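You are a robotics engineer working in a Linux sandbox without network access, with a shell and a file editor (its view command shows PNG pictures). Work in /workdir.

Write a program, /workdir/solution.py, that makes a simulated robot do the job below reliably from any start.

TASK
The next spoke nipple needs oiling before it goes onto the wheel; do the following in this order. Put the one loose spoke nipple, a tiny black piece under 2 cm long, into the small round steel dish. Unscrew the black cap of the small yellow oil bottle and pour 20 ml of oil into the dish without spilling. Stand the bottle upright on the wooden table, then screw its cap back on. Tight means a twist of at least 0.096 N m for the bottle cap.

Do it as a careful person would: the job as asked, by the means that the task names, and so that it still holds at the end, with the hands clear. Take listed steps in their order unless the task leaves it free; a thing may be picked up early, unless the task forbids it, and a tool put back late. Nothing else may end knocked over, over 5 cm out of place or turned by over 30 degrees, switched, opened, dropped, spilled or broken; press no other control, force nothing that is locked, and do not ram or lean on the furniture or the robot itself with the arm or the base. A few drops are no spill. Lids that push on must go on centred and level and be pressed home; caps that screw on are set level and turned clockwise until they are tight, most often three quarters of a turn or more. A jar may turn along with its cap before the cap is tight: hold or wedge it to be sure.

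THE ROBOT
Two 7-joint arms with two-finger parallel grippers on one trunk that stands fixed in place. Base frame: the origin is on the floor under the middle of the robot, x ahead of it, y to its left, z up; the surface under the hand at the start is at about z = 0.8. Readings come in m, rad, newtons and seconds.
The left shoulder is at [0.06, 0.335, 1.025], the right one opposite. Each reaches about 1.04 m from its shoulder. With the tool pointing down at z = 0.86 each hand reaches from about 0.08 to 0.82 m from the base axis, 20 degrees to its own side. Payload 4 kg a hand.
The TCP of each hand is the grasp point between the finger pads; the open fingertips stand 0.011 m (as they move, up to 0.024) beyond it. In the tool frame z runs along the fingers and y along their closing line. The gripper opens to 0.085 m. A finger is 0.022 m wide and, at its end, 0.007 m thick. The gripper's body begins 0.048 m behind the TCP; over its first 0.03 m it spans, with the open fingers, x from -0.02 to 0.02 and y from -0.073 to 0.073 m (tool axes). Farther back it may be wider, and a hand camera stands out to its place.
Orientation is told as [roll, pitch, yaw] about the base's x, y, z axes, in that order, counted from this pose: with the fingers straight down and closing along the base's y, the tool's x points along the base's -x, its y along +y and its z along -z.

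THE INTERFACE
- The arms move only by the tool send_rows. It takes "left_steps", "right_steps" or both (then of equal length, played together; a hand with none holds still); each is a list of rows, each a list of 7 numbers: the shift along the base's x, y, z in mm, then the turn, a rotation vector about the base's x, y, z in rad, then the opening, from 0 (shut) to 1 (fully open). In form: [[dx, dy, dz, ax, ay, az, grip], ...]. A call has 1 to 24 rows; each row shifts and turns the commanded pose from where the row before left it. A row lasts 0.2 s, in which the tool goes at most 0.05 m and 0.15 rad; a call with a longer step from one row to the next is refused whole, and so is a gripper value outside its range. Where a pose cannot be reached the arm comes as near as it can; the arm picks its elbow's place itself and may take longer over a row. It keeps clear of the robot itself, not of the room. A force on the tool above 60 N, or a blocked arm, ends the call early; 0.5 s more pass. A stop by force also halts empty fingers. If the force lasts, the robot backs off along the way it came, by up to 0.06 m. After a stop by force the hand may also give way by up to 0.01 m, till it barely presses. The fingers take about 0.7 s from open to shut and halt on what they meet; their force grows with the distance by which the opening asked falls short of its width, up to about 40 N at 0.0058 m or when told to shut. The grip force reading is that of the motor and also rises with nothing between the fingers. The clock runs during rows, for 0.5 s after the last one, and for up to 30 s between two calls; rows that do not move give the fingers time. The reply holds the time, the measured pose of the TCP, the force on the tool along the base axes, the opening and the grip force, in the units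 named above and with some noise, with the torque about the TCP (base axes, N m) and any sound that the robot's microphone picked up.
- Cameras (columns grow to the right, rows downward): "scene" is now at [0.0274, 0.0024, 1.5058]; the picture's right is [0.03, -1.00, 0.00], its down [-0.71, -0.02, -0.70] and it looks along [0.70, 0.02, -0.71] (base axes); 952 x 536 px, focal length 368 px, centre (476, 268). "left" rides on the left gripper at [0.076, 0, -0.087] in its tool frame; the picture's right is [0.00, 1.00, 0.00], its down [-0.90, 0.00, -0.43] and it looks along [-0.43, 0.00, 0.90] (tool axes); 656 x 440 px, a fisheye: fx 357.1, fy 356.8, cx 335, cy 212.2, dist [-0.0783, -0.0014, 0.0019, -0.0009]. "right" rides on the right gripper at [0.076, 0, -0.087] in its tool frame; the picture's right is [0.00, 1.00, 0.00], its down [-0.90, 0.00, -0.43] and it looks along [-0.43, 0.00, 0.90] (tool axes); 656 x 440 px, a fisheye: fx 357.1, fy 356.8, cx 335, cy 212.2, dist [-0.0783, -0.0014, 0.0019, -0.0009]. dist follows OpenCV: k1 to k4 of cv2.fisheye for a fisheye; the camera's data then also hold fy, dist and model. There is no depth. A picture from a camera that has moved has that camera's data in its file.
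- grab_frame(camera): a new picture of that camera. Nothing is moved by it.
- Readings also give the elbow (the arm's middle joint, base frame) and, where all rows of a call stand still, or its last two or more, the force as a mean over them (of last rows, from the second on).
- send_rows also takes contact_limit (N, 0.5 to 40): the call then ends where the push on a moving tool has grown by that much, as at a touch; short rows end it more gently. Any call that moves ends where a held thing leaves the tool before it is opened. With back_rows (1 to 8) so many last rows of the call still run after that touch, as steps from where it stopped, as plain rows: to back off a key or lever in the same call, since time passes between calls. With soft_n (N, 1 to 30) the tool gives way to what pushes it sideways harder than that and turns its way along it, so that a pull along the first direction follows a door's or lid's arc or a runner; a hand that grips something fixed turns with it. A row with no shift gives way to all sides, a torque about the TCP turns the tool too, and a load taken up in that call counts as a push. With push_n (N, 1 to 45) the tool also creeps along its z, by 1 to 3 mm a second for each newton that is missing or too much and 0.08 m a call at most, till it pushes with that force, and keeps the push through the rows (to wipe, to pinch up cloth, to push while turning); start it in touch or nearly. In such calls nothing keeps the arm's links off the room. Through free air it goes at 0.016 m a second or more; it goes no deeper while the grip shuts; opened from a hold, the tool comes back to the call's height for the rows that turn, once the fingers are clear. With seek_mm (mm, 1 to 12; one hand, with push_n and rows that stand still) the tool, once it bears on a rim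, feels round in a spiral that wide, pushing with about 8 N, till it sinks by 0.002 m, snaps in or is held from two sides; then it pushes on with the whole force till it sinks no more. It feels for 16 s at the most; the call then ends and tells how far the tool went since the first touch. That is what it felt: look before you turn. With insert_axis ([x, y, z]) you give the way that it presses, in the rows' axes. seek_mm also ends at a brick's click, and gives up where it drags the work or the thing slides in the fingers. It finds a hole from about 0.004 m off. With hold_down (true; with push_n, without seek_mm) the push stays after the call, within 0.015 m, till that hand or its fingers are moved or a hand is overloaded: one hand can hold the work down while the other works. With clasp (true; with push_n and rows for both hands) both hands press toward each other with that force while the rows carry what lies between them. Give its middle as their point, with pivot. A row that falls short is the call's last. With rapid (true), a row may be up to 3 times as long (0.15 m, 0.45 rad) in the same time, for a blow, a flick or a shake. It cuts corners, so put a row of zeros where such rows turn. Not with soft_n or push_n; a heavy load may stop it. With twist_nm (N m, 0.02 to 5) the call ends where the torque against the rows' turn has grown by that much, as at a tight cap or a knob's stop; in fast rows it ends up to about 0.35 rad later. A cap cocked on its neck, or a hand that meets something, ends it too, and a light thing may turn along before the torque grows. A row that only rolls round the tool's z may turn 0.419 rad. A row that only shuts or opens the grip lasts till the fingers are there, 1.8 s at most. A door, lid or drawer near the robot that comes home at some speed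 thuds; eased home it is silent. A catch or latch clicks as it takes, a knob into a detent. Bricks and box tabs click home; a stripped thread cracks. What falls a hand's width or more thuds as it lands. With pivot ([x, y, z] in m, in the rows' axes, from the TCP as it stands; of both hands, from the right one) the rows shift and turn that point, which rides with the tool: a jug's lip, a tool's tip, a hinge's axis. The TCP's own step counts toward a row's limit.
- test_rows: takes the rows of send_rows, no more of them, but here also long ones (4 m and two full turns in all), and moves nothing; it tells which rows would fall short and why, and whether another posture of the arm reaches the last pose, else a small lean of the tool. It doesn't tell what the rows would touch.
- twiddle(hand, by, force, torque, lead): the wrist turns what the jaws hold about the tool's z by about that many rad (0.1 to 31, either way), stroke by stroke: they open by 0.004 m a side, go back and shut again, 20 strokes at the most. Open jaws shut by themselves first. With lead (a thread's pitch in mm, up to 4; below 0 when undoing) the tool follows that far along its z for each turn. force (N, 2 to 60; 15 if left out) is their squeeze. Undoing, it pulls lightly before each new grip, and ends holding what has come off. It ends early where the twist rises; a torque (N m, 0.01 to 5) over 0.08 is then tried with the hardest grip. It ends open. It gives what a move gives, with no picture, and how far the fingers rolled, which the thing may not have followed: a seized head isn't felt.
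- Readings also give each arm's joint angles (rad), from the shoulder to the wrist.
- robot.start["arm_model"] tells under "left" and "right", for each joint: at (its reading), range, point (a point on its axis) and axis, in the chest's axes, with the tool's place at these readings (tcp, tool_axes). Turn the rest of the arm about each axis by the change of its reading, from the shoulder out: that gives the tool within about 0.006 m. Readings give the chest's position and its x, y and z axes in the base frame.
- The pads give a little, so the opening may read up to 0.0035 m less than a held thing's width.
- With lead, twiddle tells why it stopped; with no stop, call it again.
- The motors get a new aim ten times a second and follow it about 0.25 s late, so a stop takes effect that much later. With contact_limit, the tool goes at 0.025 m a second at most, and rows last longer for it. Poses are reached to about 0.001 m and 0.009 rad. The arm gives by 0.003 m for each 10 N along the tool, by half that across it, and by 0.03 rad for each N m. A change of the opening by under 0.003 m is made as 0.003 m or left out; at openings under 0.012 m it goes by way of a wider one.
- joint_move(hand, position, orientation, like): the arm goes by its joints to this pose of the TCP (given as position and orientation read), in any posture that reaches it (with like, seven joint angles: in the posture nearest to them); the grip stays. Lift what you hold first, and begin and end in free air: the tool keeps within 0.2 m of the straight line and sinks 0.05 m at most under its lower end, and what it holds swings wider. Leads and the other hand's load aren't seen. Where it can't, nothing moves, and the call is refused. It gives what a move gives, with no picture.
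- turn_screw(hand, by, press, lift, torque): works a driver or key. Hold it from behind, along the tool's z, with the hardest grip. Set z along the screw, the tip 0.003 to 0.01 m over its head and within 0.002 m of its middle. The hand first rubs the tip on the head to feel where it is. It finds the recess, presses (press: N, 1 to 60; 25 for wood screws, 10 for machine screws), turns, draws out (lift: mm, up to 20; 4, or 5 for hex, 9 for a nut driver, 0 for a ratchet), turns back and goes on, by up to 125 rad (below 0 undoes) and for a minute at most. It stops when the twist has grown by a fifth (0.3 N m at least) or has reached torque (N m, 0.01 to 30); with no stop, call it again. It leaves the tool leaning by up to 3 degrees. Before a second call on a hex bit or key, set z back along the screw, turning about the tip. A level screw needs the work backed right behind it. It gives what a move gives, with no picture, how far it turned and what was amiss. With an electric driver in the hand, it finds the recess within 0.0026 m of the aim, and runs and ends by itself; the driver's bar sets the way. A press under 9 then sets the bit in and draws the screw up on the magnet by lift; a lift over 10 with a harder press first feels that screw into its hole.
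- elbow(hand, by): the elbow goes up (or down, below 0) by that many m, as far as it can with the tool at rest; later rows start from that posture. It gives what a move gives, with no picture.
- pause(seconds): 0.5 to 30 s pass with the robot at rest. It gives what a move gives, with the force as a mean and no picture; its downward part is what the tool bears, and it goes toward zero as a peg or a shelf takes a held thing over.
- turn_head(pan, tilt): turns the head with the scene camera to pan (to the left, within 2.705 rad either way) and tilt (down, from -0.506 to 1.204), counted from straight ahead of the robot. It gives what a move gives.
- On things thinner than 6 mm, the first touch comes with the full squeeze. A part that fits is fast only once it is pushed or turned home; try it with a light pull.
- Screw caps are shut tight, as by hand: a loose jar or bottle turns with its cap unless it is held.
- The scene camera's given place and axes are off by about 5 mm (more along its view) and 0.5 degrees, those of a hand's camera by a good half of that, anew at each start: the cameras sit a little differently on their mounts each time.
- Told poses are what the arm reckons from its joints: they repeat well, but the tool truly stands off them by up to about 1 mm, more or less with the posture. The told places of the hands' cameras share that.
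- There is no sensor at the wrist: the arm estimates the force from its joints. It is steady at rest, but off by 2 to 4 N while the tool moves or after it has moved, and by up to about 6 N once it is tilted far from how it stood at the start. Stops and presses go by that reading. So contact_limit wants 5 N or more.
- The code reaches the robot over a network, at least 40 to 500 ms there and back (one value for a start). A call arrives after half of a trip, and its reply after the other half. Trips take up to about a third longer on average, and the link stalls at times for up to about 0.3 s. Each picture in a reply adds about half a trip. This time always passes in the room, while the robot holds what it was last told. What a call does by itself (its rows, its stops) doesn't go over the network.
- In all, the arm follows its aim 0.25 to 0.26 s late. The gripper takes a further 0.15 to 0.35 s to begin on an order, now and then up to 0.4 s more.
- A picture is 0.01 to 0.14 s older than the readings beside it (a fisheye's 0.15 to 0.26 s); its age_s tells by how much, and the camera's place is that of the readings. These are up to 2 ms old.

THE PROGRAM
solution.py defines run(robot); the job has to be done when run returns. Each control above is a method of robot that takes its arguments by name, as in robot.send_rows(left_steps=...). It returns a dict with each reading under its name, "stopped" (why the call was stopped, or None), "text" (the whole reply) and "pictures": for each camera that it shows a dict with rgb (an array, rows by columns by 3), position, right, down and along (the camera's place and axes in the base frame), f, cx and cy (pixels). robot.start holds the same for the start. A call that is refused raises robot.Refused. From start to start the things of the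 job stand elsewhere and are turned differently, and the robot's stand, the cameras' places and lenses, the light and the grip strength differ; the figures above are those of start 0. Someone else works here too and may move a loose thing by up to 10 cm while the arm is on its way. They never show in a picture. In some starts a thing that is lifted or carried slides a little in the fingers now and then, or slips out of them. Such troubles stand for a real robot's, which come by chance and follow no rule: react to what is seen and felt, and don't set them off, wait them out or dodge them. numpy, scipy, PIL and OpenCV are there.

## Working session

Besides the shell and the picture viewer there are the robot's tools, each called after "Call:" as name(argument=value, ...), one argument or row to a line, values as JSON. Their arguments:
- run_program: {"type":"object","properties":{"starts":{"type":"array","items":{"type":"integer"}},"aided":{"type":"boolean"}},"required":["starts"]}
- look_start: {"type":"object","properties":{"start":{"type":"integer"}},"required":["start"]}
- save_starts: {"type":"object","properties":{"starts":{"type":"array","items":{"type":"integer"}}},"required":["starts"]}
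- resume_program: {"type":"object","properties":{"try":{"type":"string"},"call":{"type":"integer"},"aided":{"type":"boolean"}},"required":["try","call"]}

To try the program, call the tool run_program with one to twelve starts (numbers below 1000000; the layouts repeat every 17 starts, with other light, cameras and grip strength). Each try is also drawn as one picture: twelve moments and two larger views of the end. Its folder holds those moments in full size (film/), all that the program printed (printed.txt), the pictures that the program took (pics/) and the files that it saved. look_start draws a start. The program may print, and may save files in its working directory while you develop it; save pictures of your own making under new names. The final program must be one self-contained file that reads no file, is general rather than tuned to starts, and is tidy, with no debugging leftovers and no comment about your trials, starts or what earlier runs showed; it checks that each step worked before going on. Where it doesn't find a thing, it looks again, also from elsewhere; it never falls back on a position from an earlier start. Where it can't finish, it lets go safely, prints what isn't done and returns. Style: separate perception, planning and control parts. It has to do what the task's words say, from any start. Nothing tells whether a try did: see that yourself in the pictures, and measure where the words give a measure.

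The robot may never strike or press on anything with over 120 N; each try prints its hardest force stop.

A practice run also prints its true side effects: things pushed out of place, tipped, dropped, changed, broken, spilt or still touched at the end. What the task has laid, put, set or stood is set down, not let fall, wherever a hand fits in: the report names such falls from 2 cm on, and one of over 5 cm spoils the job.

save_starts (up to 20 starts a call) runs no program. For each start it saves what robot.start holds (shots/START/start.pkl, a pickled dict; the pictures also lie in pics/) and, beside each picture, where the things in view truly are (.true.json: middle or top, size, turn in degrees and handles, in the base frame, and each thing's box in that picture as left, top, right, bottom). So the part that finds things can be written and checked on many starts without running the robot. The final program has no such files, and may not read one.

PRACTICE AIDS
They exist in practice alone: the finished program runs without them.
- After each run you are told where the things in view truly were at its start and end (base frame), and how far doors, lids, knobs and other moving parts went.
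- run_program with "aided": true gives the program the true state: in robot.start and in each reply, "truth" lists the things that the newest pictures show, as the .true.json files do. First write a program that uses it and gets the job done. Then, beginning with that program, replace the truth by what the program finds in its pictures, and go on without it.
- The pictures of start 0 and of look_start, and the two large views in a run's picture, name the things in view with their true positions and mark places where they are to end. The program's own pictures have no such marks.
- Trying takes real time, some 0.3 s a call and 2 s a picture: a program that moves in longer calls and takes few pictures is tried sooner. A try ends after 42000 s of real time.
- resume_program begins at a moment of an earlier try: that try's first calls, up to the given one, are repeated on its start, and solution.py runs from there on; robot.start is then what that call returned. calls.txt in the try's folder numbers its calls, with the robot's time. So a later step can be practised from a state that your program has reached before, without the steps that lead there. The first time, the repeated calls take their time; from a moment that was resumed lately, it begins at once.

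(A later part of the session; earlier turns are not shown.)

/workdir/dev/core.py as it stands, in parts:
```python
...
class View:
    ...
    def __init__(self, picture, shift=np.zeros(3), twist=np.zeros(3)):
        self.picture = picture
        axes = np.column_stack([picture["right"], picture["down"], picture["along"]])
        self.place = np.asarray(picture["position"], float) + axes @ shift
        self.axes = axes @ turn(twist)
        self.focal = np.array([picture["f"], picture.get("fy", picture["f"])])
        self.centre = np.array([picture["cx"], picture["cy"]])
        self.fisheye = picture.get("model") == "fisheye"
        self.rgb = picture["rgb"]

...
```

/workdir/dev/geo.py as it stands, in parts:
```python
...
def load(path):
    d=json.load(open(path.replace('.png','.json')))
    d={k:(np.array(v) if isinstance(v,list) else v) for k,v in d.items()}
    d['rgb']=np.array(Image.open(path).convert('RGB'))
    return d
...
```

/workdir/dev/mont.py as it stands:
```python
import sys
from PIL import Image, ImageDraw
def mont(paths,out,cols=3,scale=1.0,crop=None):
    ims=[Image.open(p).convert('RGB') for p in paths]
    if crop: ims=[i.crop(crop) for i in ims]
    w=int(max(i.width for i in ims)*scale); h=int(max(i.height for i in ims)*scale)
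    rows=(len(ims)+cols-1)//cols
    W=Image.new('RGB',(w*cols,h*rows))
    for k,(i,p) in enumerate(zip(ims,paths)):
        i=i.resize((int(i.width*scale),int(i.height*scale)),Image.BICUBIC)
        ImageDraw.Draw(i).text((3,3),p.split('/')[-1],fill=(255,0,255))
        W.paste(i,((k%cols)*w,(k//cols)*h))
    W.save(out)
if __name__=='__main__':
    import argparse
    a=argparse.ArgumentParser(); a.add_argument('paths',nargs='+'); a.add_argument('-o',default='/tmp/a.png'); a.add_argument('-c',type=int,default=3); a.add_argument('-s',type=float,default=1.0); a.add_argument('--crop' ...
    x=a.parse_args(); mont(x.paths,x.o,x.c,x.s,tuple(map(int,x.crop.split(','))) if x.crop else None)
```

```bash
cd /workdir/dev/src && cat > a_head.py <<'E'
"""Oils a spoke nipple: nipple into the dish, cap off, 20 ml of oil in, bottle down, cap on.

The right hand takes the nipple and the cap, and its camera gauges the oil in the dish.
The left hand holds the bottle from the side and pours. Lengths are in m, angles in rad.
"""
from collections import namedtuple

import cv2
import numpy as np
from scipy import ndimage
from scipy.optimize import least_squares
from scipy.spatial.transform import Rotation

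# ======================================================================================
# Sizes and geometry
# ======================================================================================

TABLE = 0.8
WORK_AREA = ((0.22, 0.82), (-0.52, 0.58))

DISH_RADIUS = 0.0418
DISH_RIM = TABLE + 0.0203
DISH_DEPTH = 0.014

BOTTLE_RADIUS = 0.019
NECK_RADIUS = 0.006
NECK_TOP = 0.0941
CAP_RADIUS = 0.0088
CAP_HEIGHT = 0.016
CAP_TOP = 0.0971

FINGER_REACH = 0.0241
FULL_OPENING = 0.085
SHOULDERS = {"left": np.array([0.06, 0.335, 1.025]), "right": np.array([0.06, -0.335, 1.025])}
WRIST_TO_TCP = 0.31

UP = np.array([0.0, 0.0, 1.0])
TOOL_DOWN = np.diag([-1.0, 1.0, -1.0])

Pose = namedtuple("Pose", "place axes")


class Failure(Exception):
    """A step could not be done."""


def turn(vector):
    return Rotation.from_rotvec(vector).as_matrix()


def turn_between(before, after):
    return Rotation.from_matrix(after @ before.T).as_rotvec()


def unit(vector):
    return vector / np.linalg.norm(vector, axis=-1, keepdims=True)


def at_height(place, z):
    return np.array([place[0], place[1], z])


def apart(one, other):
    """Distance as seen from above."""
    return np.linalg.norm(np.asarray(one)[..., :2] - np.asarray(other)[..., :2], axis=-1)


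def apart_from_line(point, start, end):
    span = (end - start)[:2]
    share = np.clip((point - start)[:2] @ span / max(span @ span, 1e-12), 0, 1)
    return apart(point, start + share * (end - start))


def circle(middle, radius, count=120):
    angles = np.linspace(0, 2 * np.pi, count, endpoint=False)
    return middle + radius * np.stack([np.cos(angles), np.sin(angles), 0 * angles], -1)


def around(place, reach):
    return tuple((value - reach, value + reach) for value in place[:2])


E
cat > b_see.py <<'E'
# ======================================================================================
# Perception: pictures, outlines and maps
# ======================================================================================

Sighting = namedtuple("Sighting", "place score heading", defaults=(0.0,))
Edge = namedtuple("Edge", "pixels normals image least")


def warmth(rgb):
    """High on wood and oil, about zero on steel."""
    return (rgb[..., 0] - rgb[..., 2]) / (rgb[..., 0] + rgb[..., 2] + 40)


def yellowness(rgb):
    return (rgb[..., :2].min(-1) - rgb[..., 2]) / (rgb[..., :2].mean(-1) + 25)


def sample(image, pixels):
    flat = np.asarray(pixels, np.float32).reshape(-1, 2)
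    count = len(flat)
    flat = np.pad(flat, ((0, -count % 512), (0, 0))).reshape(-1, 512, 2)
    values = cv2.remap(image, flat, None, cv2.INTER_LINEAR, borderMode=cv2.BORDER_REPLICATE)
    channels = image.shape[2:]
    return values.reshape(-1, *channels)[:count].reshape(*np.shape(pixels)[:-1], *channels)


class Camera:
    """Projection for one picture; `mount` corrects its told place and axes (shift, turn)."""

    def __init__(self, picture, mount=np.zeros(6)):
        axes = np.column_stack([picture["right"], picture["down"], picture["along"]])
        self.place = np.asarray(picture["position"], float) + axes @ mount[:3]
        self.axes = axes @ turn(mount[3:])
        self.focal = np.array([picture["f"], picture.get("fy", picture["f"])])
        self.centre = np.array([picture["cx"], picture["cy"]])
        self.size = np.array(picture["rgb"].shape[1::-1])
        self.fisheye = picture.get("model") == "fisheye"
        self.distortion = picture["dist"] if self.fisheye else ()

    def _bend(self, angle):
        return 1 + sum(k * angle ** (2 * i + 2) for i, k in enumerate(self.distortion))

    def project(self, points):
        local = (np.asarray(points, float) - self.place) @ self.axes
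        if not self.fisheye:
            return self.centre + self.focal * local[..., :2] / np.maximum(local[..., 2:], 1e-6)
        radial = np.linalg.norm(local[..., :2], axis=-1, keepdims=True) + 1e-12
        angle = np.minimum(np.arctan2(radial, local[..., 2:]), 1.5)
        return self.centre + self.focal * local[..., :2] * angle * self._bend(angle) / radial

    def rays(self, pixels):
        flat = (np.asarray(pixels, float) - self.centre) / self.focal
        if not self.fisheye:
            return unit(np.concatenate([flat, np.ones_like(flat[..., :1])], -1)) @ self.axes.T
        radial = np.linalg.norm(flat, axis=-1, keepdims=True) + 1e-12
        angle = radial
        for _ in range(8):
            angle = radial / self._bend(angle)
        return np.concatenate([flat * np.sin(angle) / radial, np.cos(angle)], -1) @ self.axes.T

    def on_plane(self, pixels, z):
        rays = self.rays(pixels)
        return self.place + rays * (z - self.place[2]) / np.minimum(rays[..., 2:], -1e-3)

    def shows(self, pixels):
        inside = ((pixels >= 2) & (pixels <= self.size - 3)).all(-1)
        if self.fisheye:
            inside &= np.linalg.norm(pixels - self.centre, axis=-1) < 0.93 * self.focal[0]
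        return inside

    def edge(self, points, inward, image, least):
        """A stretch of outline; `image` falls from its points towards `inward`, `least` a pixel."""
        pixels = self.project(points)
        normals = unit(np.gradient(pixels, axis=0)[:, ::-1] * [1, -1] + 1e-12)
        normals *= np.where(((pixels - self.project(inward)) * normals).sum(1) < 0, -1, 1)[:, None]
        return Edge(pixels, normals, image, np.where(self.shows(pixels), least, np.inf))


class View(Camera):
    """A picture, with the grey images in which the outlines of things stand out."""

    def __init__(self, picture, mount=np.zeros(6)):
        super().__init__(picture, mount)
        self.rgb = picture["rgb"].astype(np.float32)
        self.light = np.sqrt(self.rgb[..., :2].mean(-1))
        self.warm = 10 * warmth(self.rgb)
        self.pale = -10 * yellowness(self.rgb)


def find_edges(edge, reach):
    """Along each normal: where the image rises most steeply (in px), and whether enough."""
    offsets = np.arange(-reach - 1.5, reach + 1.6, 0.25)
    along = (edge.normals[:, ::-1] * [1, -1])[:, None]
    spots = edge.pixels[:, None] + offsets[:, None] * edge.normals[:, None]
    profile = sum(sample(edge.image, spots + k * along) for k in (-1, 0, 1)) / 3
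    slope = 4 * ndimage.gaussian_filter1d(profile, 3.0, axis=1, order=1, mode="nearest")[:, 5:-5]
    best = np.clip(slope.argmax(1), 1, slope.shape[1] - 2)
    low, peak, high = (slope[np.arange(len(best)), best + k] for k in (-1, 0, 1))
    fraction = np.clip(0.5 * (high - low) / np.maximum(2 * peak - low - high, 1e-9), -0.5, 0.5)
    return offsets[5:-5][best] + 0.25 * fraction, (peak >= low) & (peak >= high) & (peak > edge.least)


def best_slide(edges, reach):
    """The shift in the picture, up to `reach` px, that lays the whole outline on most contrast."""
    steps = np.linspace(-reach, reach, 2 * int(reach / 1.5) + 1)
    shifts = np.stack(np.meshgrid(steps, steps), -1).reshape(-1, 1, 2)
    contrast = 0.0
    for pixels, normals, image, least in edges:
        rise = sample(image, pixels + shifts + 2 * normals) - sample(image, pixels + shifts - 2 * normals)
        contrast = contrast + np.clip(rise / (6 * least), -0.5, 1).sum(1)
    return shifts[np.argmax(contrast), 0]


def fit_outline(outline, start, spread, slide=0, reaches=(5, 3, 2)):
    """Fits the parameters of `outline` (which gives a list of Edges) to its picture.

    `spread` is how far each is expected to lie from `start`. Returns the parameters and the
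    share of the outline that lies on an edge of the picture.
    """
    start, spread = np.asarray(start, float), np.asarray(spread, float)
    now = start
    for stage, reach in enumerate(((slide,) if slide else ()) + reaches):
        edges = outline(now)
        pixels = np.concatenate([edge.pixels for edge in edges])
        normals = np.concatenate([edge.normals for edge in edges])
        if slide and stage == 0:
            offsets, found = normals @ best_slide(edges, slide), np.ones(len(pixels), bool)
        else:
            offsets, found = map(np.concatenate, zip(*(find_edges(edge, reach) for edge in edges)))
        moved = [np.concatenate([edge.pixels for edge in outline(now + step)])
                 for step in np.diag(0.02 * spread)]
        slopes = ((np.array(moved) - pixels) * normals).sum(-1).T / 0.02
        change = np.zeros(len(now))
        for width in np.array([4, 3, 2, 1.5, 1, 1, 1]) * max(0.5, reach / 4):
            weight = found / (1 + ((offsets - slopes @ change) / width) ** 2) ** 2
            stiffness = slopes.T @ (slopes * weight[:, None]) + np.eye(len(now))
            change = np.linalg.solve(stiffness, slopes.T @ (weight * offsets) - (now - start) / spread)
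        now = now + change * spread
    return now, float(np.mean(found & (np.abs(offsets - slopes @ change) < 1.0)))


class Map:
    """A picture laid flat on a level plane; rows run along x and columns along y."""

    def __init__(self, view, z, step, area=WORK_AREA):
        self.step = step
        x, y = (np.arange(low, high, step) for low, high in area)
        self.points = np.stack(np.broadcast_arrays(x[:, None], y, z), -1)
        pixels = view.project(self.points)
        self.seen = view.shows(pixels)
        rgb = sample(view.rgb, pixels)
        self.light = rgb[..., :2].mean(-1)
        self.warmth = warmth(rgb)
        self.wood = max(np.percentile(self.warmth[self.seen], 65), 0.05) if self.seen.any() else 1.0

    def ring(self, inner, outer):
        reach = int(outer / self.step)
        radius = np.hypot(*np.mgrid[-reach:reach + 1, -reach:reach + 1]) * self.step
        return (radius >= inner) & (radius <= outer)

    def mean(self, image, inner, outer):
        """The mean over a ring round each point; beyond the map the image counts as 1."""
        ring = self.ring(inner, outer).astype(np.float32)
        rest = 1 - image.astype(np.float32)
        return 1 - cv2.filter2D(rest, -1, ring / ring.sum(), borderType=cv2.BORDER_CONSTANT)

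    def darkness(self, reach):
        """How much darker each point is than its surroundings, from 0 to 1."""
        ground = cv2.medianBlur(self.light.astype(np.uint8), 2 * int(reach / self.step) + 1)
        return np.where(self.seen, 1 - (self.light + 5) / (ground + 5.0), 0)

    def not_wood(self, darkness):
        return (darkness > 0.2) | (self.warmth < 0.45 * self.wood) | ~self.seen


# ======================================================================================
# Perception: the hand cameras' mounts and the things of the job
# ======================================================================================

PAD_EDGES = (((0.010, 0.0445, 0.0093), (0.010, 0.0485, 0.0093), 8),
             ((0.007, 0.0427, 0.011), (-0.007, 0.0427, 0.011), 16),
             ((-0.011, 0.04285, 0.004), (-0.011, 0.04285, -0.02), 20),
             ((0.011, 0.0492, 0.007), (0.011, 0.0492, 0.002), 6))


def measure_mount(picture, tool):
    """How a hand camera sits on its mount, from where it sees the fully open finger pads."""
    light = np.sqrt(picture["rgb"].astype(np.float32).mean(-1))

    def outline(mount):
        camera = Camera(picture, mount)
        return [camera.edge(tool.place + (np.linspace(*line) * [1, side, 1]) @ tool.axes.T,
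                            tool.place + tool.axes @ [0.004, side * 0.046, -0.005], light, 0.5)
                for side in (-1, 1) for line in PAD_EDGES]

    fits = [fit_outline(outline, [0, 0, depth, 0, 0, 0], [0.003] * 3 + [0.004] * 3, slide=21)
            for depth in (0.0, -0.005, 0.005)]
    return max(fits, key=lambda fit: fit[1])


def dark_spots(view, z, area, length, width, step=0.001):
    """Sightings of lone dark things of about this length and width that lie at height z."""
    flat = Map(view, z, step, area)
    darkness = flat.darkness(max(0.012, 2.5 * width))
    clutter = flat.mean(flat.not_wood(darkness), 0.7 * length + 0.005, 0.7 * length + 0.018)
    solid = ndimage.grey_opening(darkness, footprint=flat.ring(0, 0.3 * width))
    labels, _ = ndimage.label(solid > 0.25)
    sightings = []
    for label, box in enumerate(ndimage.find_objects(labels), 1):
        peak = solid[box][labels[box] == label].max()
        points = flat.points[box][(labels[box] == label) & (solid[box] > 0.55 * peak)]
        if len(points) < 12:
            continue
        spread, axes = np.linalg.eigh(np.cov(points[:, :2].T))
        misfit = (np.sqrt(12 * np.abs(spread)) - [width, length]) / [0.002 + 0.12 * width, 0.22 * length]
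        lonely = np.exp(-clutter[tuple((side.start + side.stop) // 2 for side in box)] / 0.05)
        score = np.exp(-misfit @ misfit / 2) * min(peak / 0.6, 1) ** 2 * (0.2 + 0.8 * lonely)
        sightings.append(Sighting(points.mean(0), score, np.arctan2(axes[1, 1], axes[0, 1])))
    return sorted((s for s in sightings if s.score > 0.05), key=lambda s: -s.score)


def see_nipple(view, area=WORK_AREA, floor=TABLE):
    return dark_spots(view, floor + 0.003, area, length=0.0165, width=0.005)


def fit_dish(view, guess, slide=0):
    """The middle of the dish's rim, from its outline against the wood."""
    def outline(middle):
        return [view.edge(circle(middle, DISH_RADIUS), middle, view.warm, 0.12)]

    middle, share = fit_outline(outline, at_height(guess, DISH_RIM), [0.006, 0.006, 0.0003], slide)
    return Sighting(middle, share)


def see_dish(view, area=WORK_AREA):
    flat = Map(view, DISH_RIM - 0.003, 0.002, area)
    other = np.where(flat.seen, np.clip(np.abs(flat.warmth / flat.wood - 1) / 0.7, 0, 1), 0.5)
    response = flat.mean(other, 0, 0.038) - flat.mean(other, 0.050, 0.062)
    sightings = []
    for _ in range(3):
        peak = np.unravel_index(response.argmax(), response.shape)
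        if response[peak] < 0.25:
            break
        fit = fit_dish(view, flat.points[peak], slide=6)
        wall = sample(view.rgb, view.project(circle(fit.place - 0.003 * UP, DISH_RADIUS - 0.005)))
        floor = sample(view.rgb, view.project(circle(fit.place - DISH_DEPTH * UP, 0.018)))
        grey = abs(np.median(warmth(wall)) - 0.2 * flat.wood) < 0.13
        if grey and np.median(floor[:, :2]) > 0.3 * np.median(flat.light[flat.seen]):
            sightings.append(Sighting(fit.place, fit.score * min(response[peak] / 0.5, 1)))
        response[apart(flat.points, flat.points[peak]) < 0.05] = 0
    return sorted(sightings, key=lambda s: -s.score)


class Round:
    """Points on a body of revolution; angles count from the side that faces the camera."""

    def __init__(self, camera, foot, axis):
        self.foot, self.axis = foot, axis
        self.height = (camera.place - foot) @ axis
        outward = camera.place - foot - self.height * axis
        self.distance = np.linalg.norm(outward)
        self.front = outward / self.distance
        self.side = np.cross(axis, self.front)

    def at(self, radius, height, angle):
        radius, height, angle = (np.asarray(value, float)[..., None]
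                                 for value in np.broadcast_arrays(radius, height, angle))
        return self.foot + height * self.axis + radius * (np.cos(angle) * self.front + np.sin(angle) * self.side)

    def flank(self, lower, upper, count, side):
        """The silhouette of the cone between two (radius, height) pairs."""
        radius, height = np.linspace(lower, upper, count).T
        taper = (lower[0] - upper[0]) / (upper[1] - lower[1])
        cosine = (radius - taper * (self.height - height)) / self.distance
        return self.at(radius, height, side * np.arccos(np.clip(cosine, -0.95, 0.95)))


def bottle_outline(view, foot, axis, capped, elevation):
    """Label, shoulder, collar and cap or neck, as far as they show from this elevation."""
    body, arc = Round(view, foot, axis), np.linspace(-1, 1, 24)
    collar = arc * (1.2 if elevation > 0.3 else 0.6)
    radius, top, image, least = ((CAP_RADIUS, CAP_TOP, view.light, 0.5) if capped
                                 else (NECK_RADIUS, NECK_TOP, view.pale, 0.25))
    edges = [view.edge(body.at(BOTTLE_RADIUS, 0.0557, 1.1 * arc), body.at(0, 0.07, 1.1 * arc), view.pale, 0.4),
             view.edge(body.at(0.0087, 0.0766, collar), body.at(0.0077, 0.0776, collar), view.light, 0.5)]
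    if elevation < 0.9:
        edges.append(view.edge(body.at(BOTTLE_RADIUS, 0.0103, 0.8 * arc),
                               body.at(BOTTLE_RADIUS, 0.007, 0.8 * arc), view.pale, 0.4))
    if elevation > 0.2:
        edges.append(view.edge(body.at(radius - 0.0003, top, np.pi + 1.1 * arc), body.at(0, 0.088, 0), image, least))
    for side in (-1, 1):
        edges.append(view.edge(body.flank((BOTTLE_RADIUS, 0.056), (BOTTLE_RADIUS, 0.059), 5, side),
                               body.at(0, 0.058, 0), view.pale, 0.25))
        edges.append(view.edge(body.flank((radius, 0.084), (radius, top - 0.003), 10, side),
                               body.at(0, 0.088, 0), image, least))
        if elevation < 0.75:
            edges.append(view.edge(body.flank((0.0153, 0.063), (0.0071, 0.072), 10, side),
                                   body.at(0, 0.063, 0), view.pale, 0.25))
    return edges


def elevation_over(view, foot, axis):
    return np.arcsin(unit(view.place - foot - 0.06 * axis) @ axis)


def fit_standing_bottle(view, guess, capped, doubt=0.003):
    """The foot of the bottle that stands within `doubt` of the guess."""
    guess = at_height(guess, TABLE)
    elevation = elevation_over(view, guess, UP)
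    slide = min(doubt * view.focal[0] / np.linalg.norm(view.place - guess - 0.07 * UP), 24)
    foot, share = fit_outline(lambda foot: bottle_outline(view, foot, UP, capped, elevation),
                              guess, [0.008, 0.008, 0.0004], max(slide, 3))
    return Sighting(foot, share)


def yellow_patches(view):
    """The pixels of each patch that has the bottle's yellow, largest first."""
    yellow = ndimage.gaussian_filter(-0.1 * view.pale, 1.0)
    wood = np.percentile(yellow, 70)
    labels, count = ndimage.label((yellow > max(0.3, wood + 0.13)) & (view.light > 7))
    sizes = np.bincount(labels.ravel(), minlength=count + 1)[1:]
    return [np.argwhere(labels == label + 1)[:, ::-1] for label in np.argsort(-sizes)[:12] if sizes[label] > 25]


def see_bottle(view, area=WORK_AREA, capped=True):
    sightings = []
    for pixels in yellow_patches(view):
        shoulder = view.on_plane(pixels.mean(0), TABLE + 0.063)
        size = len(pixels) * (np.linalg.norm(shoulder - view.place) / view.focal[0]) ** 2
        if 2e-4 < size < 2e-3 and all(low < value < high for value, (low, high) in zip(shoulder, area)):
            sightings.append(fit_standing_bottle(view, shoulder, capped, doubt=0.012))
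    return sorted((s for s in sightings if s.score > 0.25), key=lambda s: -s.score)


def agree(sightings):
    """Merges sightings of the same place from several pictures, the best supported first."""
    merged = []
    for sighting in sorted(sightings, key=lambda s: -s.score):
        near = [i for i, known in enumerate(merged) if apart(known.place, sighting.place) < 0.025]
        if near:
            merged[near[0]] = merged[near[0]]._replace(score=merged[near[0]].score + sighting.score)
        else:
            merged.append(sighting)
    return sorted(merged, key=lambda s: -s.score)


E
cd .. && cat > tdet.py <<'E'
import pickle,json,time,sys,glob,os
exec(open('/workdir/dev/src/a_head.py').read()+open('/workdir/dev/src/b_see.py').read())
np.set_printoptions(precision=1,suppress=True,linewidth=200)
def pose(d,h): return Pose(np.array(d[h+'_position']),Rotation.from_euler('xyz',d[h+'_orientation']).as_matrix()@TOOL_DOWN)
E={'n':[],'d':[],'b':[]}
for s in sorted(int(os.path.basename(p)) for p in glob.glob('/workdir/shots/*')):
    d=pickle.load(open(f'/workdir/shots/{s}/start.pkl','rb')); T={}
    for c in ('left','right','scene'):
        for t in json.load(open(f'/workdir/shots/{s}/pics/000_{c}.true.json'))['things']: T[t['name']]=t
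    tr={'n':np.array(T['lacing table']['top'])+[-0.133,-0.191,0.002],'d':np.array(T['nipple dish']['centre']),'b':np.array(T['oil bottle']['centre'])}
    t0=time.time(); M={h:measure_mount(d['pictures'][h],pose(d,h)) for h in ('left','right')}
    V=[View(d['pictures'][h],M[h][0]) for h in M]+[View(d['pictures']['scene'])]
    line='%2d q %.2f %.2f'%(s,M['left'][1],M['right'][1])
    for k,f in (('n',see_nipple),('d',see_dish),('b',see_bottle)):
        S=[f(v) for v in V]; line+=' | '+k
        for i,ss in enumerate(S):
            good=[q for q in ss if apart(q.place,tr[k])<0.02]; bad=[q for q in ss if apart(q.place,tr[k])>=0.02]
            line+=' %2d/%2d'%(100*good[0].score if good else 0,100*bad[0].score if bad else 0)
            if good and i<2: E[k].append(apart(good[0].place,tr[k]))
        A=agree(sum(S,[]))
        line+=' OK' if A and apart(A[0].place,tr[k])<0.02 else ' **'
    print(line,'%.1fs'%(time.time()-t0))
for k in E: print(k,np.percentile(E[k],[50,90,100])*1000)
E
python3 tdet.py
```

```text
 0 q 0.82 1.00 | n 93/15 42/ 6 46/17 OK | d 75/17 77/26 60/28 OK | b 94/ 0 60/ 0 93/ 0 OK 1.2s
 1 q 0.95 1.00 | n 97/12 35/19 50/38 OK | d 99/28 84/18 83/12 OK | b 100/ 0 84/ 0 85/ 0 OK 1.2s
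 2 q 0.80 1.00 | n 69/ 9 89/12 74/13 OK | d 88/29 75/21 86/22 OK | b 85/ 0 78/ 0 90/ 0 OK 1.2s
 3 q 0.84 0.93 | n 45/43 69/11 61/16 OK | d 68/23 86/25 78/24 OK | b 95/ 0 71/ 0 89/ 0 OK 1.3s
 4 q 0.85 1.00 | n 79/16 88/ 8 68/ 7 OK | d 85/25 74/27 80/ 0 OK | b 100/ 0 100/ 0 99/ 0 OK 1.3s
 5 q 0.90 1.00 | n 80/ 9 72/ 9 54/16 OK | d 91/27 75/24 79/ 0 OK | b 100/ 0 77/ 0 73/ 0 OK 1.4s
 6 q 0.90 1.00 | n 95/18 78/29 40/24 OK | d 82/27 63/27 63/ 0 OK | b 93/ 0 80/ 0 100/ 0 OK 1.2s
 7 q 0.92 1.00 | n 67/10 69/ 7 69/14 OK | d 70/10 78/18 78/19 OK | b 100/ 0 82/ 0 96/ 0 OK 1.2s
 8 q 0.92 0.94 | n 59/13 63/34 50/ 6 OK | d 78/19 68/23 96/13 OK | b 100/ 0 100/ 0 100/ 0 OK 1.3s
 9 q 0.90 1.00 | n 90/11 63/14 46/16 OK | d 80/20 84/30 53/18 OK | b 94/ 0 84/ 0 72/ 0 OK 1.2s
10 q 0.92 1.00 | n 62/ 5 73/12 62/ 9 OK | d 90/22 62/14 78/11 OK | b 100/ 0 94/ 0 100/ 0 OK 1.1s
11 q 0.96 1.00 | n 94/ 8 56/17 85/31 OK | d 86/21 99/19 85/ 0 OK | b 99/ 0 83/ 0 100/ 0 OK 1.1s
12 q 0.82 1.00 | n 26/ 6 63/17 30/12 OK | d 82/20 92/27 86/16 OK | b 94/ 0 71/ 0 88/ 0 OK 1.1s
13 q 0.72 1.00 | n 95/12 67/18  0/30 OK | d 90/20 75/26 68/30 OK | b 100/ 0 76/ 0 100/ 0 OK 1.1s
14 q 0.74 0.94 | n 62/19 78/12 78/15 OK | d 85/25 84/24 80/34 OK | b 100/ 0 81/ 0 95/ 0 OK 1.2s
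15 q 0.94 1.00 | n 95/13 90/ 7  0/ 9 OK | d 66/18 64/31 73/10 OK | b 100/ 0 84/ 0 100/ 0 OK 1.4s
16 q 0.76 1.00 | n 39/ 6 41/18 66/13 OK | d 90/26 82/14 78/ 0 OK | b 71/ 0 96/ 0 77/ 0 OK 1.4s
17 q 0.89 0.92 | n 92/ 8 82/14 41/20 OK | d 77/19 80/24 79/22 OK | b 98/ 0 69/ 0 88/ 0 OK 1.1s
18 q 0.94 1.00 | n 69/10 61/19 56/17 OK | d 95/24 90/24 90/ 0 OK | b 87/ 0 81/ 0 73/ 0 OK 1.3s
19 q 0.93 1.00 | n 97/ 9 65/16 54/19 OK | d 93/23 61/20 76/ 0 OK | b 85/ 0 76/ 0 80/ 0 OK 1.1s
20 q 0.81 1.00 | n 93/12 74/24 73/16 OK | d 79/22 86/24 76/19 OK | b 100/ 0 66/ 0 80/ 0 OK 1.2s
21 q 0.96 1.00 | n 77/15 63/19 78/16 OK | d 68/24 70/17 58/ 0 OK | b 100/ 0 100/ 0 96/ 0 OK 1.2s
22 q 0.96 1.00 | n 91/13 71/15 69/17 OK | d 95/25 89/27 78/29 OK | b 96/ 0 69/ 0 81/ 0 OK 1.3s
23 q 0.82 1.00 | n 37/13 36/18 65/42 OK | d 87/13 90/18 43/ 0 OK | b 96/ 0 88/ 0 81/ 0 OK 1.1s
24 q 0.95 1.00 | n 50/ 8 92/34 98/18 OK | d 80/26 90/34 95/ 0 OK | b 100/ 0 84/ 0 78/ 0 OK 1.2s
25 q 0.79 1.00 | n 53/10 76/23 70/12 OK | d 69/27 84/ 9 97/ 0 OK | b 97/ 0 99/ 0 100/ 0 OK 1.1s
26 q 0.94 1.00 | n 77/ 7 69/12 94/ 8 OK | d 79/20 81/ 7 75/11 OK | b 93/ 0 73/ 0 63/ 0 OK 1.2s
27 q 0.95 1.00 | n 59/20 66/12 47/24 OK | d 89/19 69/25 89/ 0 OK | b 100/ 0 83/ 0 100/ 0 OK 1.1s
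28 q 0.85 0.95 | n 97/12 36/12 83/21 OK | d 97/25 37/16 85/22 OK | b 100/ 0  0/ 0 92/ 0 OK 1.1s
29 q 0.96 0.95 | n 22/19 53/11 18/17 OK | d 85/23 86/17 81/ 0 OK | b 97/ 0 79/ 0 90/ 0 OK 1.1s
30 q 0.75 1.00 | n 28/ 9 84/15  0/73 OK | d 76/14 81/15  0/81 OK | b 100/ 0 95/ 0  0/97 OK 1.1s
31 q 0.70 0.89 | n  0/ 9 57/11 52/12 OK | d 70/12 74/30 100/16 OK | b  0/ 0 85/ 0 97/ 0 OK 1.2s
32 q 1.00 1.00 | n 98/ 8 70/14 38/10 OK | d 75/24 73/ 4 75/16 OK | b 100/ 0 80/ 0 100/ 0 OK 1.2s
33 q 0.93 1.00 | n 55/10 69/19 57/18 OK | d 96/21 90/21 94/ 0 OK | b 100/ 0 92/ 0 93/ 0 OK 1.1s
34 q 0.94 1.00 | n 53/ 8 39/13 75/14 OK | d 76/28 70/28 82/14 OK | b 97/ 0 73/ 0 79/ 0 OK 1.3s
35 q 0.95 1.00 | n 97/18 79/22 86/43 OK | d 98/20 80/16 89/13 OK | b 94/ 0 84/ 0 95/ 0 OK 1.2s
36 q 0.91 1.00 | n 66/11 60/ 9 64/11 OK | d 86/20 77/23 72/15 OK | b 98/ 0 80/ 0 84/ 0 OK 1.2s
n [1.9 3.5 9.1]
d [2.1 3.8 7. ]
b [1.9 3.7 8.1]
```

```bash
cd /workdir/dev && cat > t2.py <<'E'
import pickle,json,time,sys,glob,os
from PIL import Image
exec(open('/workdir/dev/src/a_head.py').read()+open('/workdir/dev/src/b_see.py').read())
np.set_printoptions(precision=1,suppress=True,linewidth=200)
def pose(d,h): return Pose(np.array(d[h+'_position']),Rotation.from_euler('xyz',d[h+'_orientation']).as_matrix()@TOOL_DOWN)
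T=[]
for s,h in ((31,'left'),(13,'left'),(30,'left'),(28,'right')):
    d=pickle.load(open(f'/workdir/shots/{s}/start.pkl','rb')); tool=pose(d,h)
    m,q=measure_mount(d['pictures'][h],tool); print(s,m*1000,q)
    im=d['pictures'][h]['rgb'].copy(); c=Camera(d['pictures'][h],m)
    for side in (-1,1):
        for line in PAD_EDGES:
            for p in c.project(tool.place + (np.linspace(*line) * [1, side, 1]) @ tool.axes.T): im[int(round(p[1])),int(round(p[0]))]=(255,0,0)
    T.append(im)
Image.fromarray(np.vstack([np.hstack(T[:2]),np.hstack(T[2:])])).resize((1968,1320)).save('/tmp/a.png')
E
python3 t2.py
```

```text
31 [ 0.9  0.  -4.5  0.6 -0.3 -2.2] 0.7
13 [ 0.9  0.5  5.7 -0.3  0.7  0.6] 0.72
30 [ 1.5  1.8 -4.9 -0.3  2.6  3.2] 0.75
28 [ 2.1  3.4 -5.5 -0.9  0.6 -2.5] 0.95
```

View /tmp/a.png

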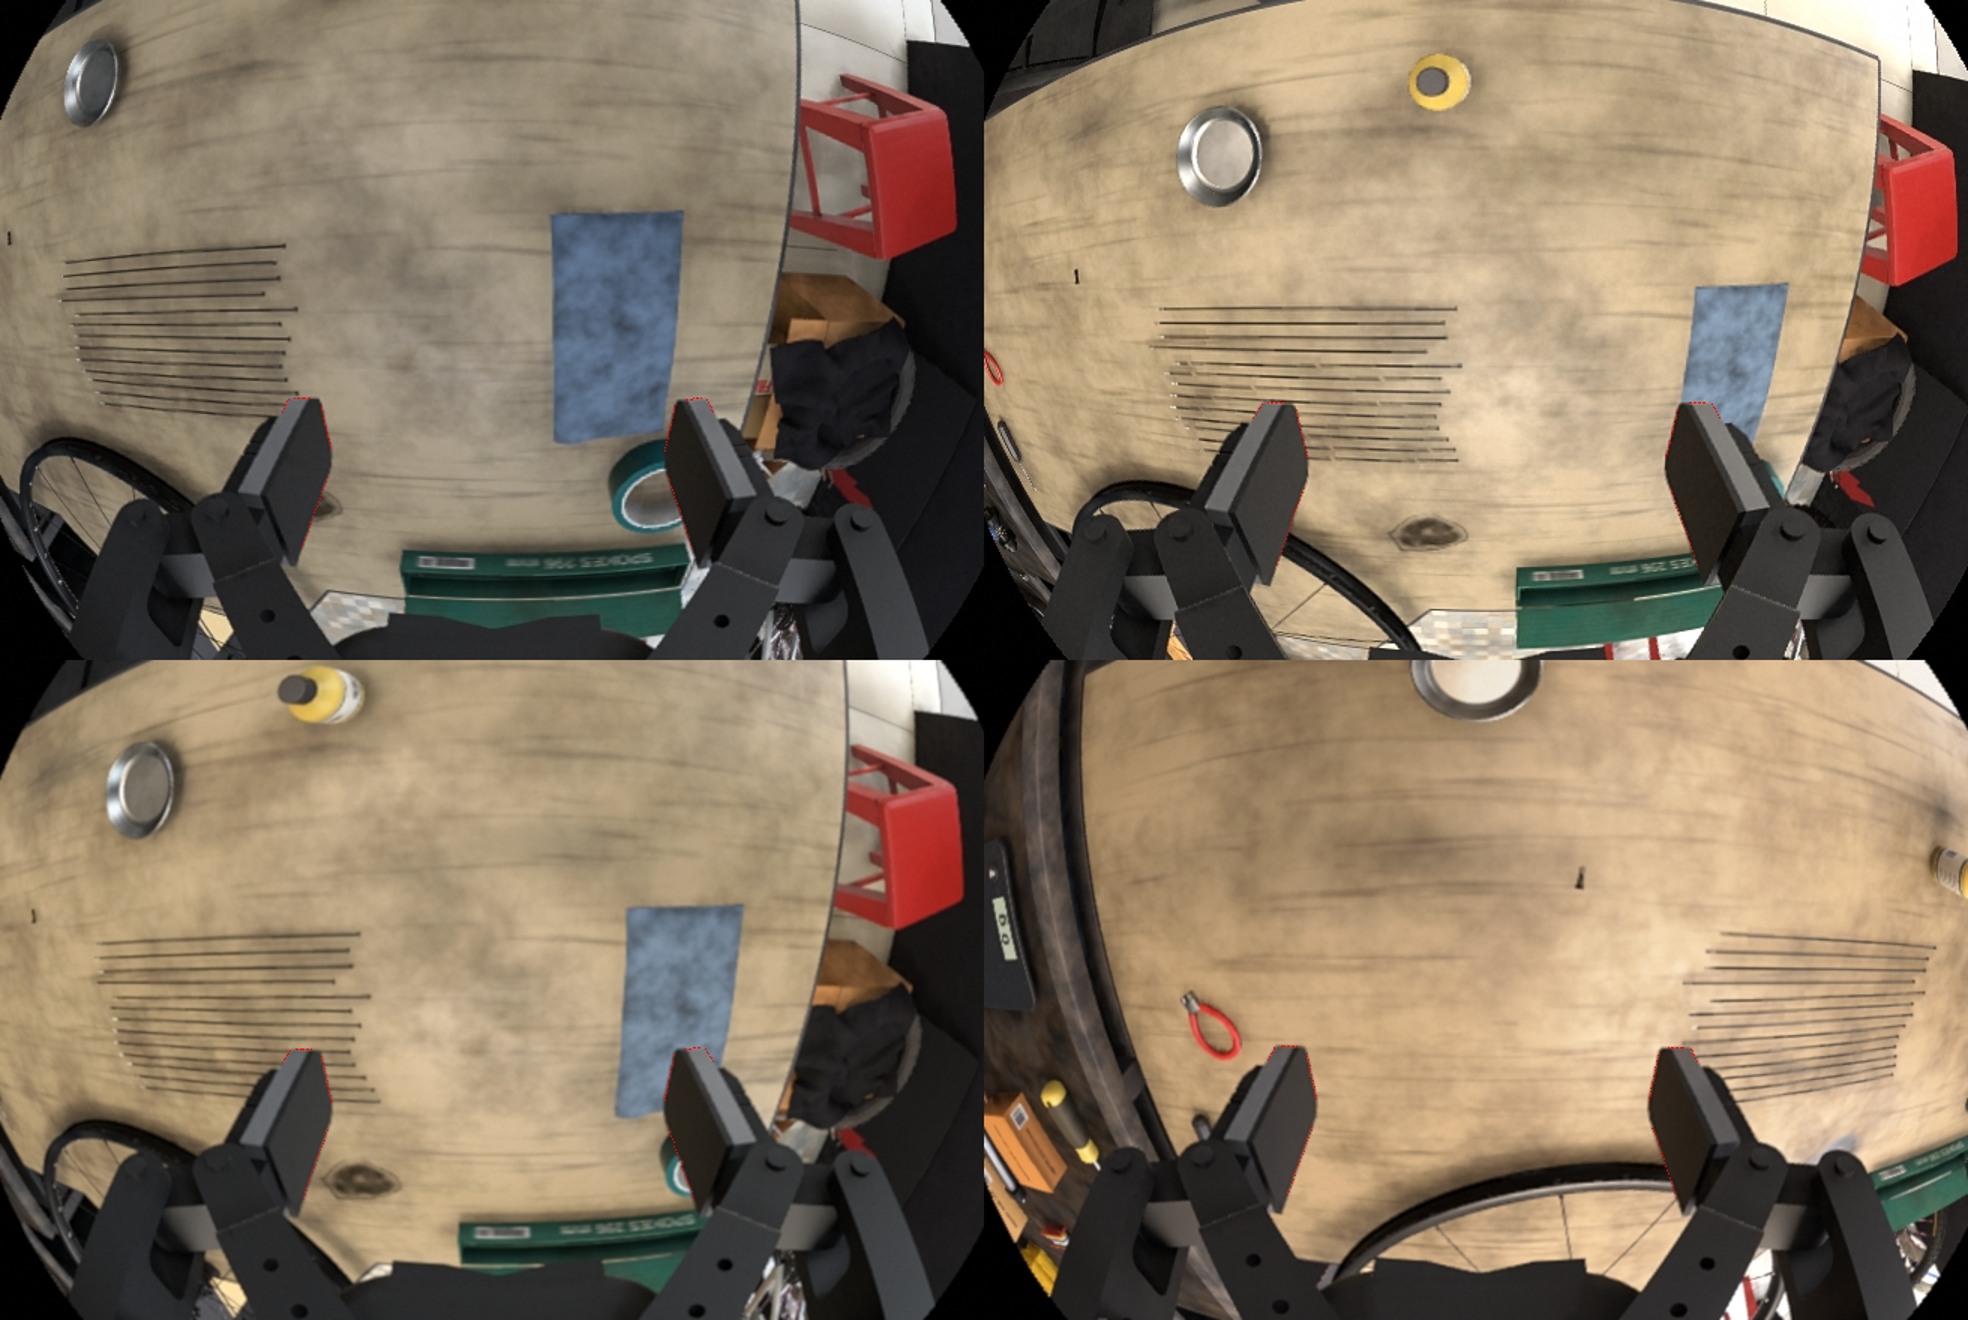

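```bash
cd /workdir/dev && cat > t3.py <<'E'
import pickle,json,time,sys,glob,os
from PIL import Image
from geo import load
exec(open('/workdir/dev/src/a_head.py').read()+open('/workdir/dev/src/b_see.py').read())
np.set_printoptions(precision=2,suppress=True,linewidth=200)
M=np.array([-1.1,0.6,1.15,-0.65,1.4,2.5])/1000
V=lambda n:View(load(f'/workdir/runs/005_start2/pics/{n:03d}_right.png'),M)
ref=V(89); D=fit_dish(V(56),[0.424,-0.035],6); print(D)
s=np.arange(0,0.022,0.0001); a=np.linspace(0,2*np.pi,240,endpoint=False)
r=np.where(s<0.014,0.0395-0.75*s,0.029-1.25*(s-0.014)); z=-np.minimum(s,0.014)
P=D.place+np.stack([r[:,None]*np.cos(a),r[:,None]*np.sin(a),z[:,None]+0*a],-1)
def A(v):
    c=sample(v.rgb,v.project(P)); return c,(c[...,1]-c[...,2])/(c[...,1]+10)
rows=[]
c0,a0=A(ref)
for n in (89,99,103,106,110,119):
    v=V(n); print(n,fit_dish(v,D.place).place*1000); c,t=A(v)
    col=cv2.applyColorMap(np.clip((t-a0+0.1)*400,0,255).astype(np.uint8),cv2.COLORMAP_TURBO)[...,::-1]
    im=np.hstack([cv2.resize(c.astype(np.uint8),(480,220)),cv2.resize(col.copy(),(480,220))])
    for k in range(0,220,20): im[k,475:485]=255
    rows.append(im)
Image.fromarray(np.hstack([np.vstack(rows[:3]),np.vstack(rows[3:])])).save('/tmp/a.png')
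E
python3 t3.py
```

```text
Sighting(place=array([ 0.42, -0.04,  0.82]), score=0.9, heading=0.0)
89 [423.77 -35.24 820.29]
99 [423.78 -35.22 820.3 ]
103 [423.77 -35.25 820.3 ]
106 [423.75 -35.14 820.32]
110 [423.78 -35.18 820.33]
119 [423.8  -35.24 820.28]
```

View /tmp/a.png

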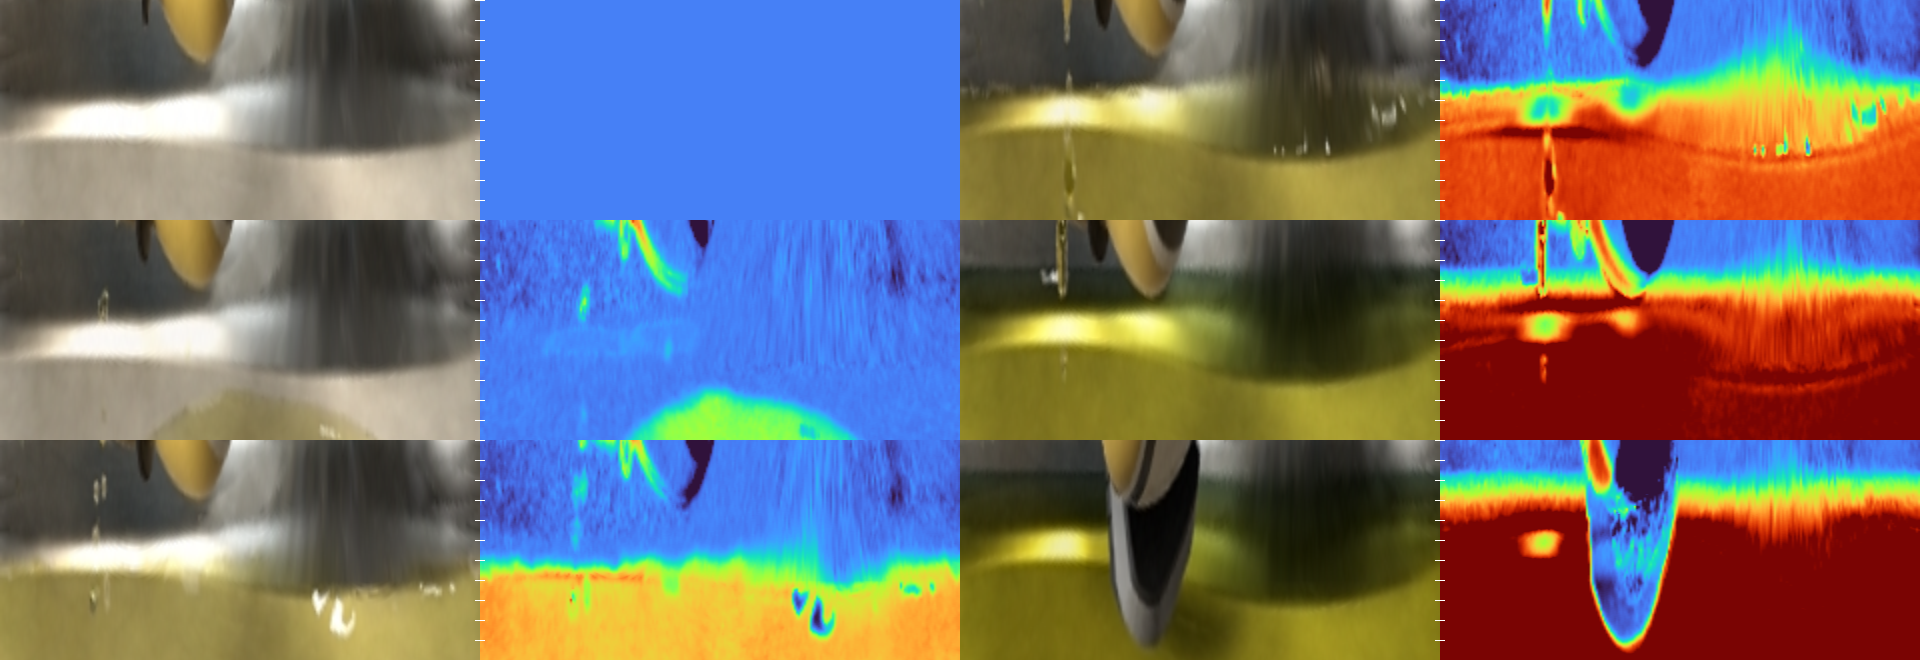

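```bash
cd /workdir; cut -c1-420 runs/004_start2/printed.txt | tail -22; echo; cut -c1-420 runs/006_start2/printed.txt | tail -22; python3 dev/mont.py runs/006_start2/pics/{056_left,057_right,060_left,063_left}.png -s 1.4 -c 2
```

```text
left_grip_width: 0.037
left_grasp_force: 32.7
left_joint angles: [-0.81, 1.501, -1.1, 1.873, -0.232, 0.517, 2.066]
left_elbow: [0.3431, 0.64, 1.0599]
right_position: [0.4805, 0.0879, 0.9152]
right_orientation: [0.005, -0.009, 0.874]
right_wrist_force: [0.0, 1.6, -1.2]
right_torque: [-0.29, -0.13, -0.06]
right_grip_width: 0.0172
right_grasp_force: 33.1
right_joint angles: [0.44, 0.899, -0.785, 1.112, 0.602, 1.339, 2.869]
right_elbow: [0.359, -0.1981, 1.2901]
chest position: [0.0002, 0.0001, 1.0249]
chest axes: [[1.0, 0.0, 0.0], [0.0, 1.0, 0.0], [0.0, 0.0, 1.0]]
head pan, tilt: [0.045, 0.871]
fingers rolled: -7.156
strokes: 3
stopped: it has come off its thread and is still held
 t 85.1 [0.4805, 0.0879, 0.9152] [0.005, -0.009, 0.874] F [0.0, 1.6, -1.2] T [-0.29, -0.13, -0.06] w 0.0172 gf 33.1 q [0.44, 0.899, -0.785, 1.112, 0.602, 1.339, 2.869]
 t 85.1 [0.4797, 0.0936, 0.8424] [0.003, 1.307, 1.573] F [4.4, -0.1, -0.1] T [0.5, 0.01, -0.44] w 0.037 gf 32.7 q [-0.81, 1.501, -1.1, 1.873, -0.232, 0.517, 2.066]
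    {'name': 'oil bottle', 'centre': [0.48, 0.089, 0.847], 'size': [0.038, 0.038, 0.093], 'yaw': -78.0, 'tilt': 0, 'foot_top_z': [0.8, 0.894]}
    {'name': 'bottle cap', 'centre': [0.481, 0.088, 0.898], 'size': [0.018, 0.018, 0.016], 'yaw': -28.0, 'tilt': 1, 'foot_top_z': [0.89, 0.906]}

above t 89.0 [0.4804, 0.0889, 0.9225] [0.003, -0.002, 0.004] F [0.2, 1.1, -1.0] T [-0.3, -0.09, 0.01] w 0.0172 gf 33.1 q [0.515, 0.846, -0.599, 1.094, 0.45, 1.318, 2.087]
STOP stopped in row 10 (right hand): the force on the tool changed by as much as was asked; the commanded pose now lies on the row's line, as far along as the tool got
down t 92.1 [0.4809, 0.0879, 0.9175] [0.003, -0.002, 0.005] F [0.2, 1.7, 0.7] T [-0.3, -0.03, 0.07] w 0.0172 gf 33.4 q [0.513, 0.85, -0.599, 1.103, 0.452, 1.307, 2.087]
 t 92.1 [0.4798, 0.0936, 0.8421] [0.002, 1.309, 1.569] F [3.9, -0.3, 0.1] T [0.56, 0.03, -0.44] w 0.037 gf 32.1 q [-0.81, 1.504, -1.1, 1.873, -0.23, 0.517, 2.068]
    {'name': 'oil bottle', 'centre': [0.48, 0.089, 0.847], 'size': [0.038, 0.038, 0.093], 'yaw': -78.0, 'tilt': 0, 'foot_top_z': [0.8, 0.893]}
    {'name': 'bottle cap', 'centre': [0.481, 0.088, 0.901], 'size': [0.018, 0.018, 0.016], 'yaw': -78.0, 'tilt': 1, 'foot_top_z': [0.893, 0.909]}
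fingers rolled: 9.687 | strokes: 5 | stopped: the twist at the wrist rose to the torque asked for
 t 136.0 [0.4807, 0.0885, 0.9128] [0.002, -0.014, -2.745] F [-0.4, 1.1, 0.1] T [-0.37, -0.23, -0.06] w 0.0264 gf 0.0 q [0.761, 0.792, -0.037, 1.098, 0.024, 1.265, -0.4]
 t 136.0 [0.4798, 0.0938, 0.8421] [0.002, 1.307, 1.571] F [3.1, -1.1, 0.9] T [0.59, 0.05, -0.38] w 0.037 gf 32.3 q [-0.81, 1.503, -1.1, 1.873, -0.23, 0.517, 2.066]
    {'name': 'oil bottle', 'centre': [0.48, 0.089, 0.847], 'size': [0.038, 0.038, 0.093], 'yaw': -78.0, 'tilt': 0, 'foot_top_z': [0.8, 0.893]}
    {'name': 'bottle cap', 'centre': [0.48, 0.089, 0.889], 'size': [0.018, 0.018, 0.016], 'yaw': 60.0, 'tilt': 0, 'foot_top_z': [0.881, 0.897]}
    {'name': 'oil bottle', 'centre': [0.48, 0.089, 0.847], 'size': [0.038, 0.038, 0.093], 'yaw': -78.0, 'tilt': 0, 'foot_top_z': [0.8, 0.893]}
    {'name': 'bottle cap', 'centre': [0.48, 0.089, 0.889], 'size': [0.018, 0.018, 0.016], 'yaw': 60.0, 'tilt': 0, 'foot_top_z': [0.881, 0.897]}
cap t 150.0 [0.4802, 0.0889, 0.9064] [-0.003, 0.002, 0.0] F [-0.1, 0.4, 0.7] T [-0.35, -0.22, 0.01] w 0.0175 gf 32.6 q [0.503, 0.874, -0.63, 1.11, 0.489, 1.3, 2.058]
right joints allow a turn about the tool's z of: [6.283, -0.175]
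right hand out of reach, approached as far as the arm can: row 5 (row 5: joint 6, 7 at its end (1 is at the shoulder); short by 0.021 m and 0.017 rad) | right joints allow a turn about the tool's z of: [6.283, 0.0]
over scale t 161.8 [0.4805, -0.6649, 1.0396] [-0.003, -0.007, -0.01] F [-0.2, 0.7, -0.6] T [-0.19, -0.24, 0.1] w 0.0175 gf 32.9 q [-1.15, 1.162, -1.927, 1.093, 1.342, 2.049, 3.058]
on scale t 165.0 [0.485, -0.6756, 1.0214] [-0.012, -0.012, -0.016] F [-1.5, 1.0, -1.0] T [-0.39, -0.38, 0.11] w 0.0175 gf 32.1 q [-1.148, 1.216, -1.96, 1.108, 1.412, 2.053, 3.058]
```

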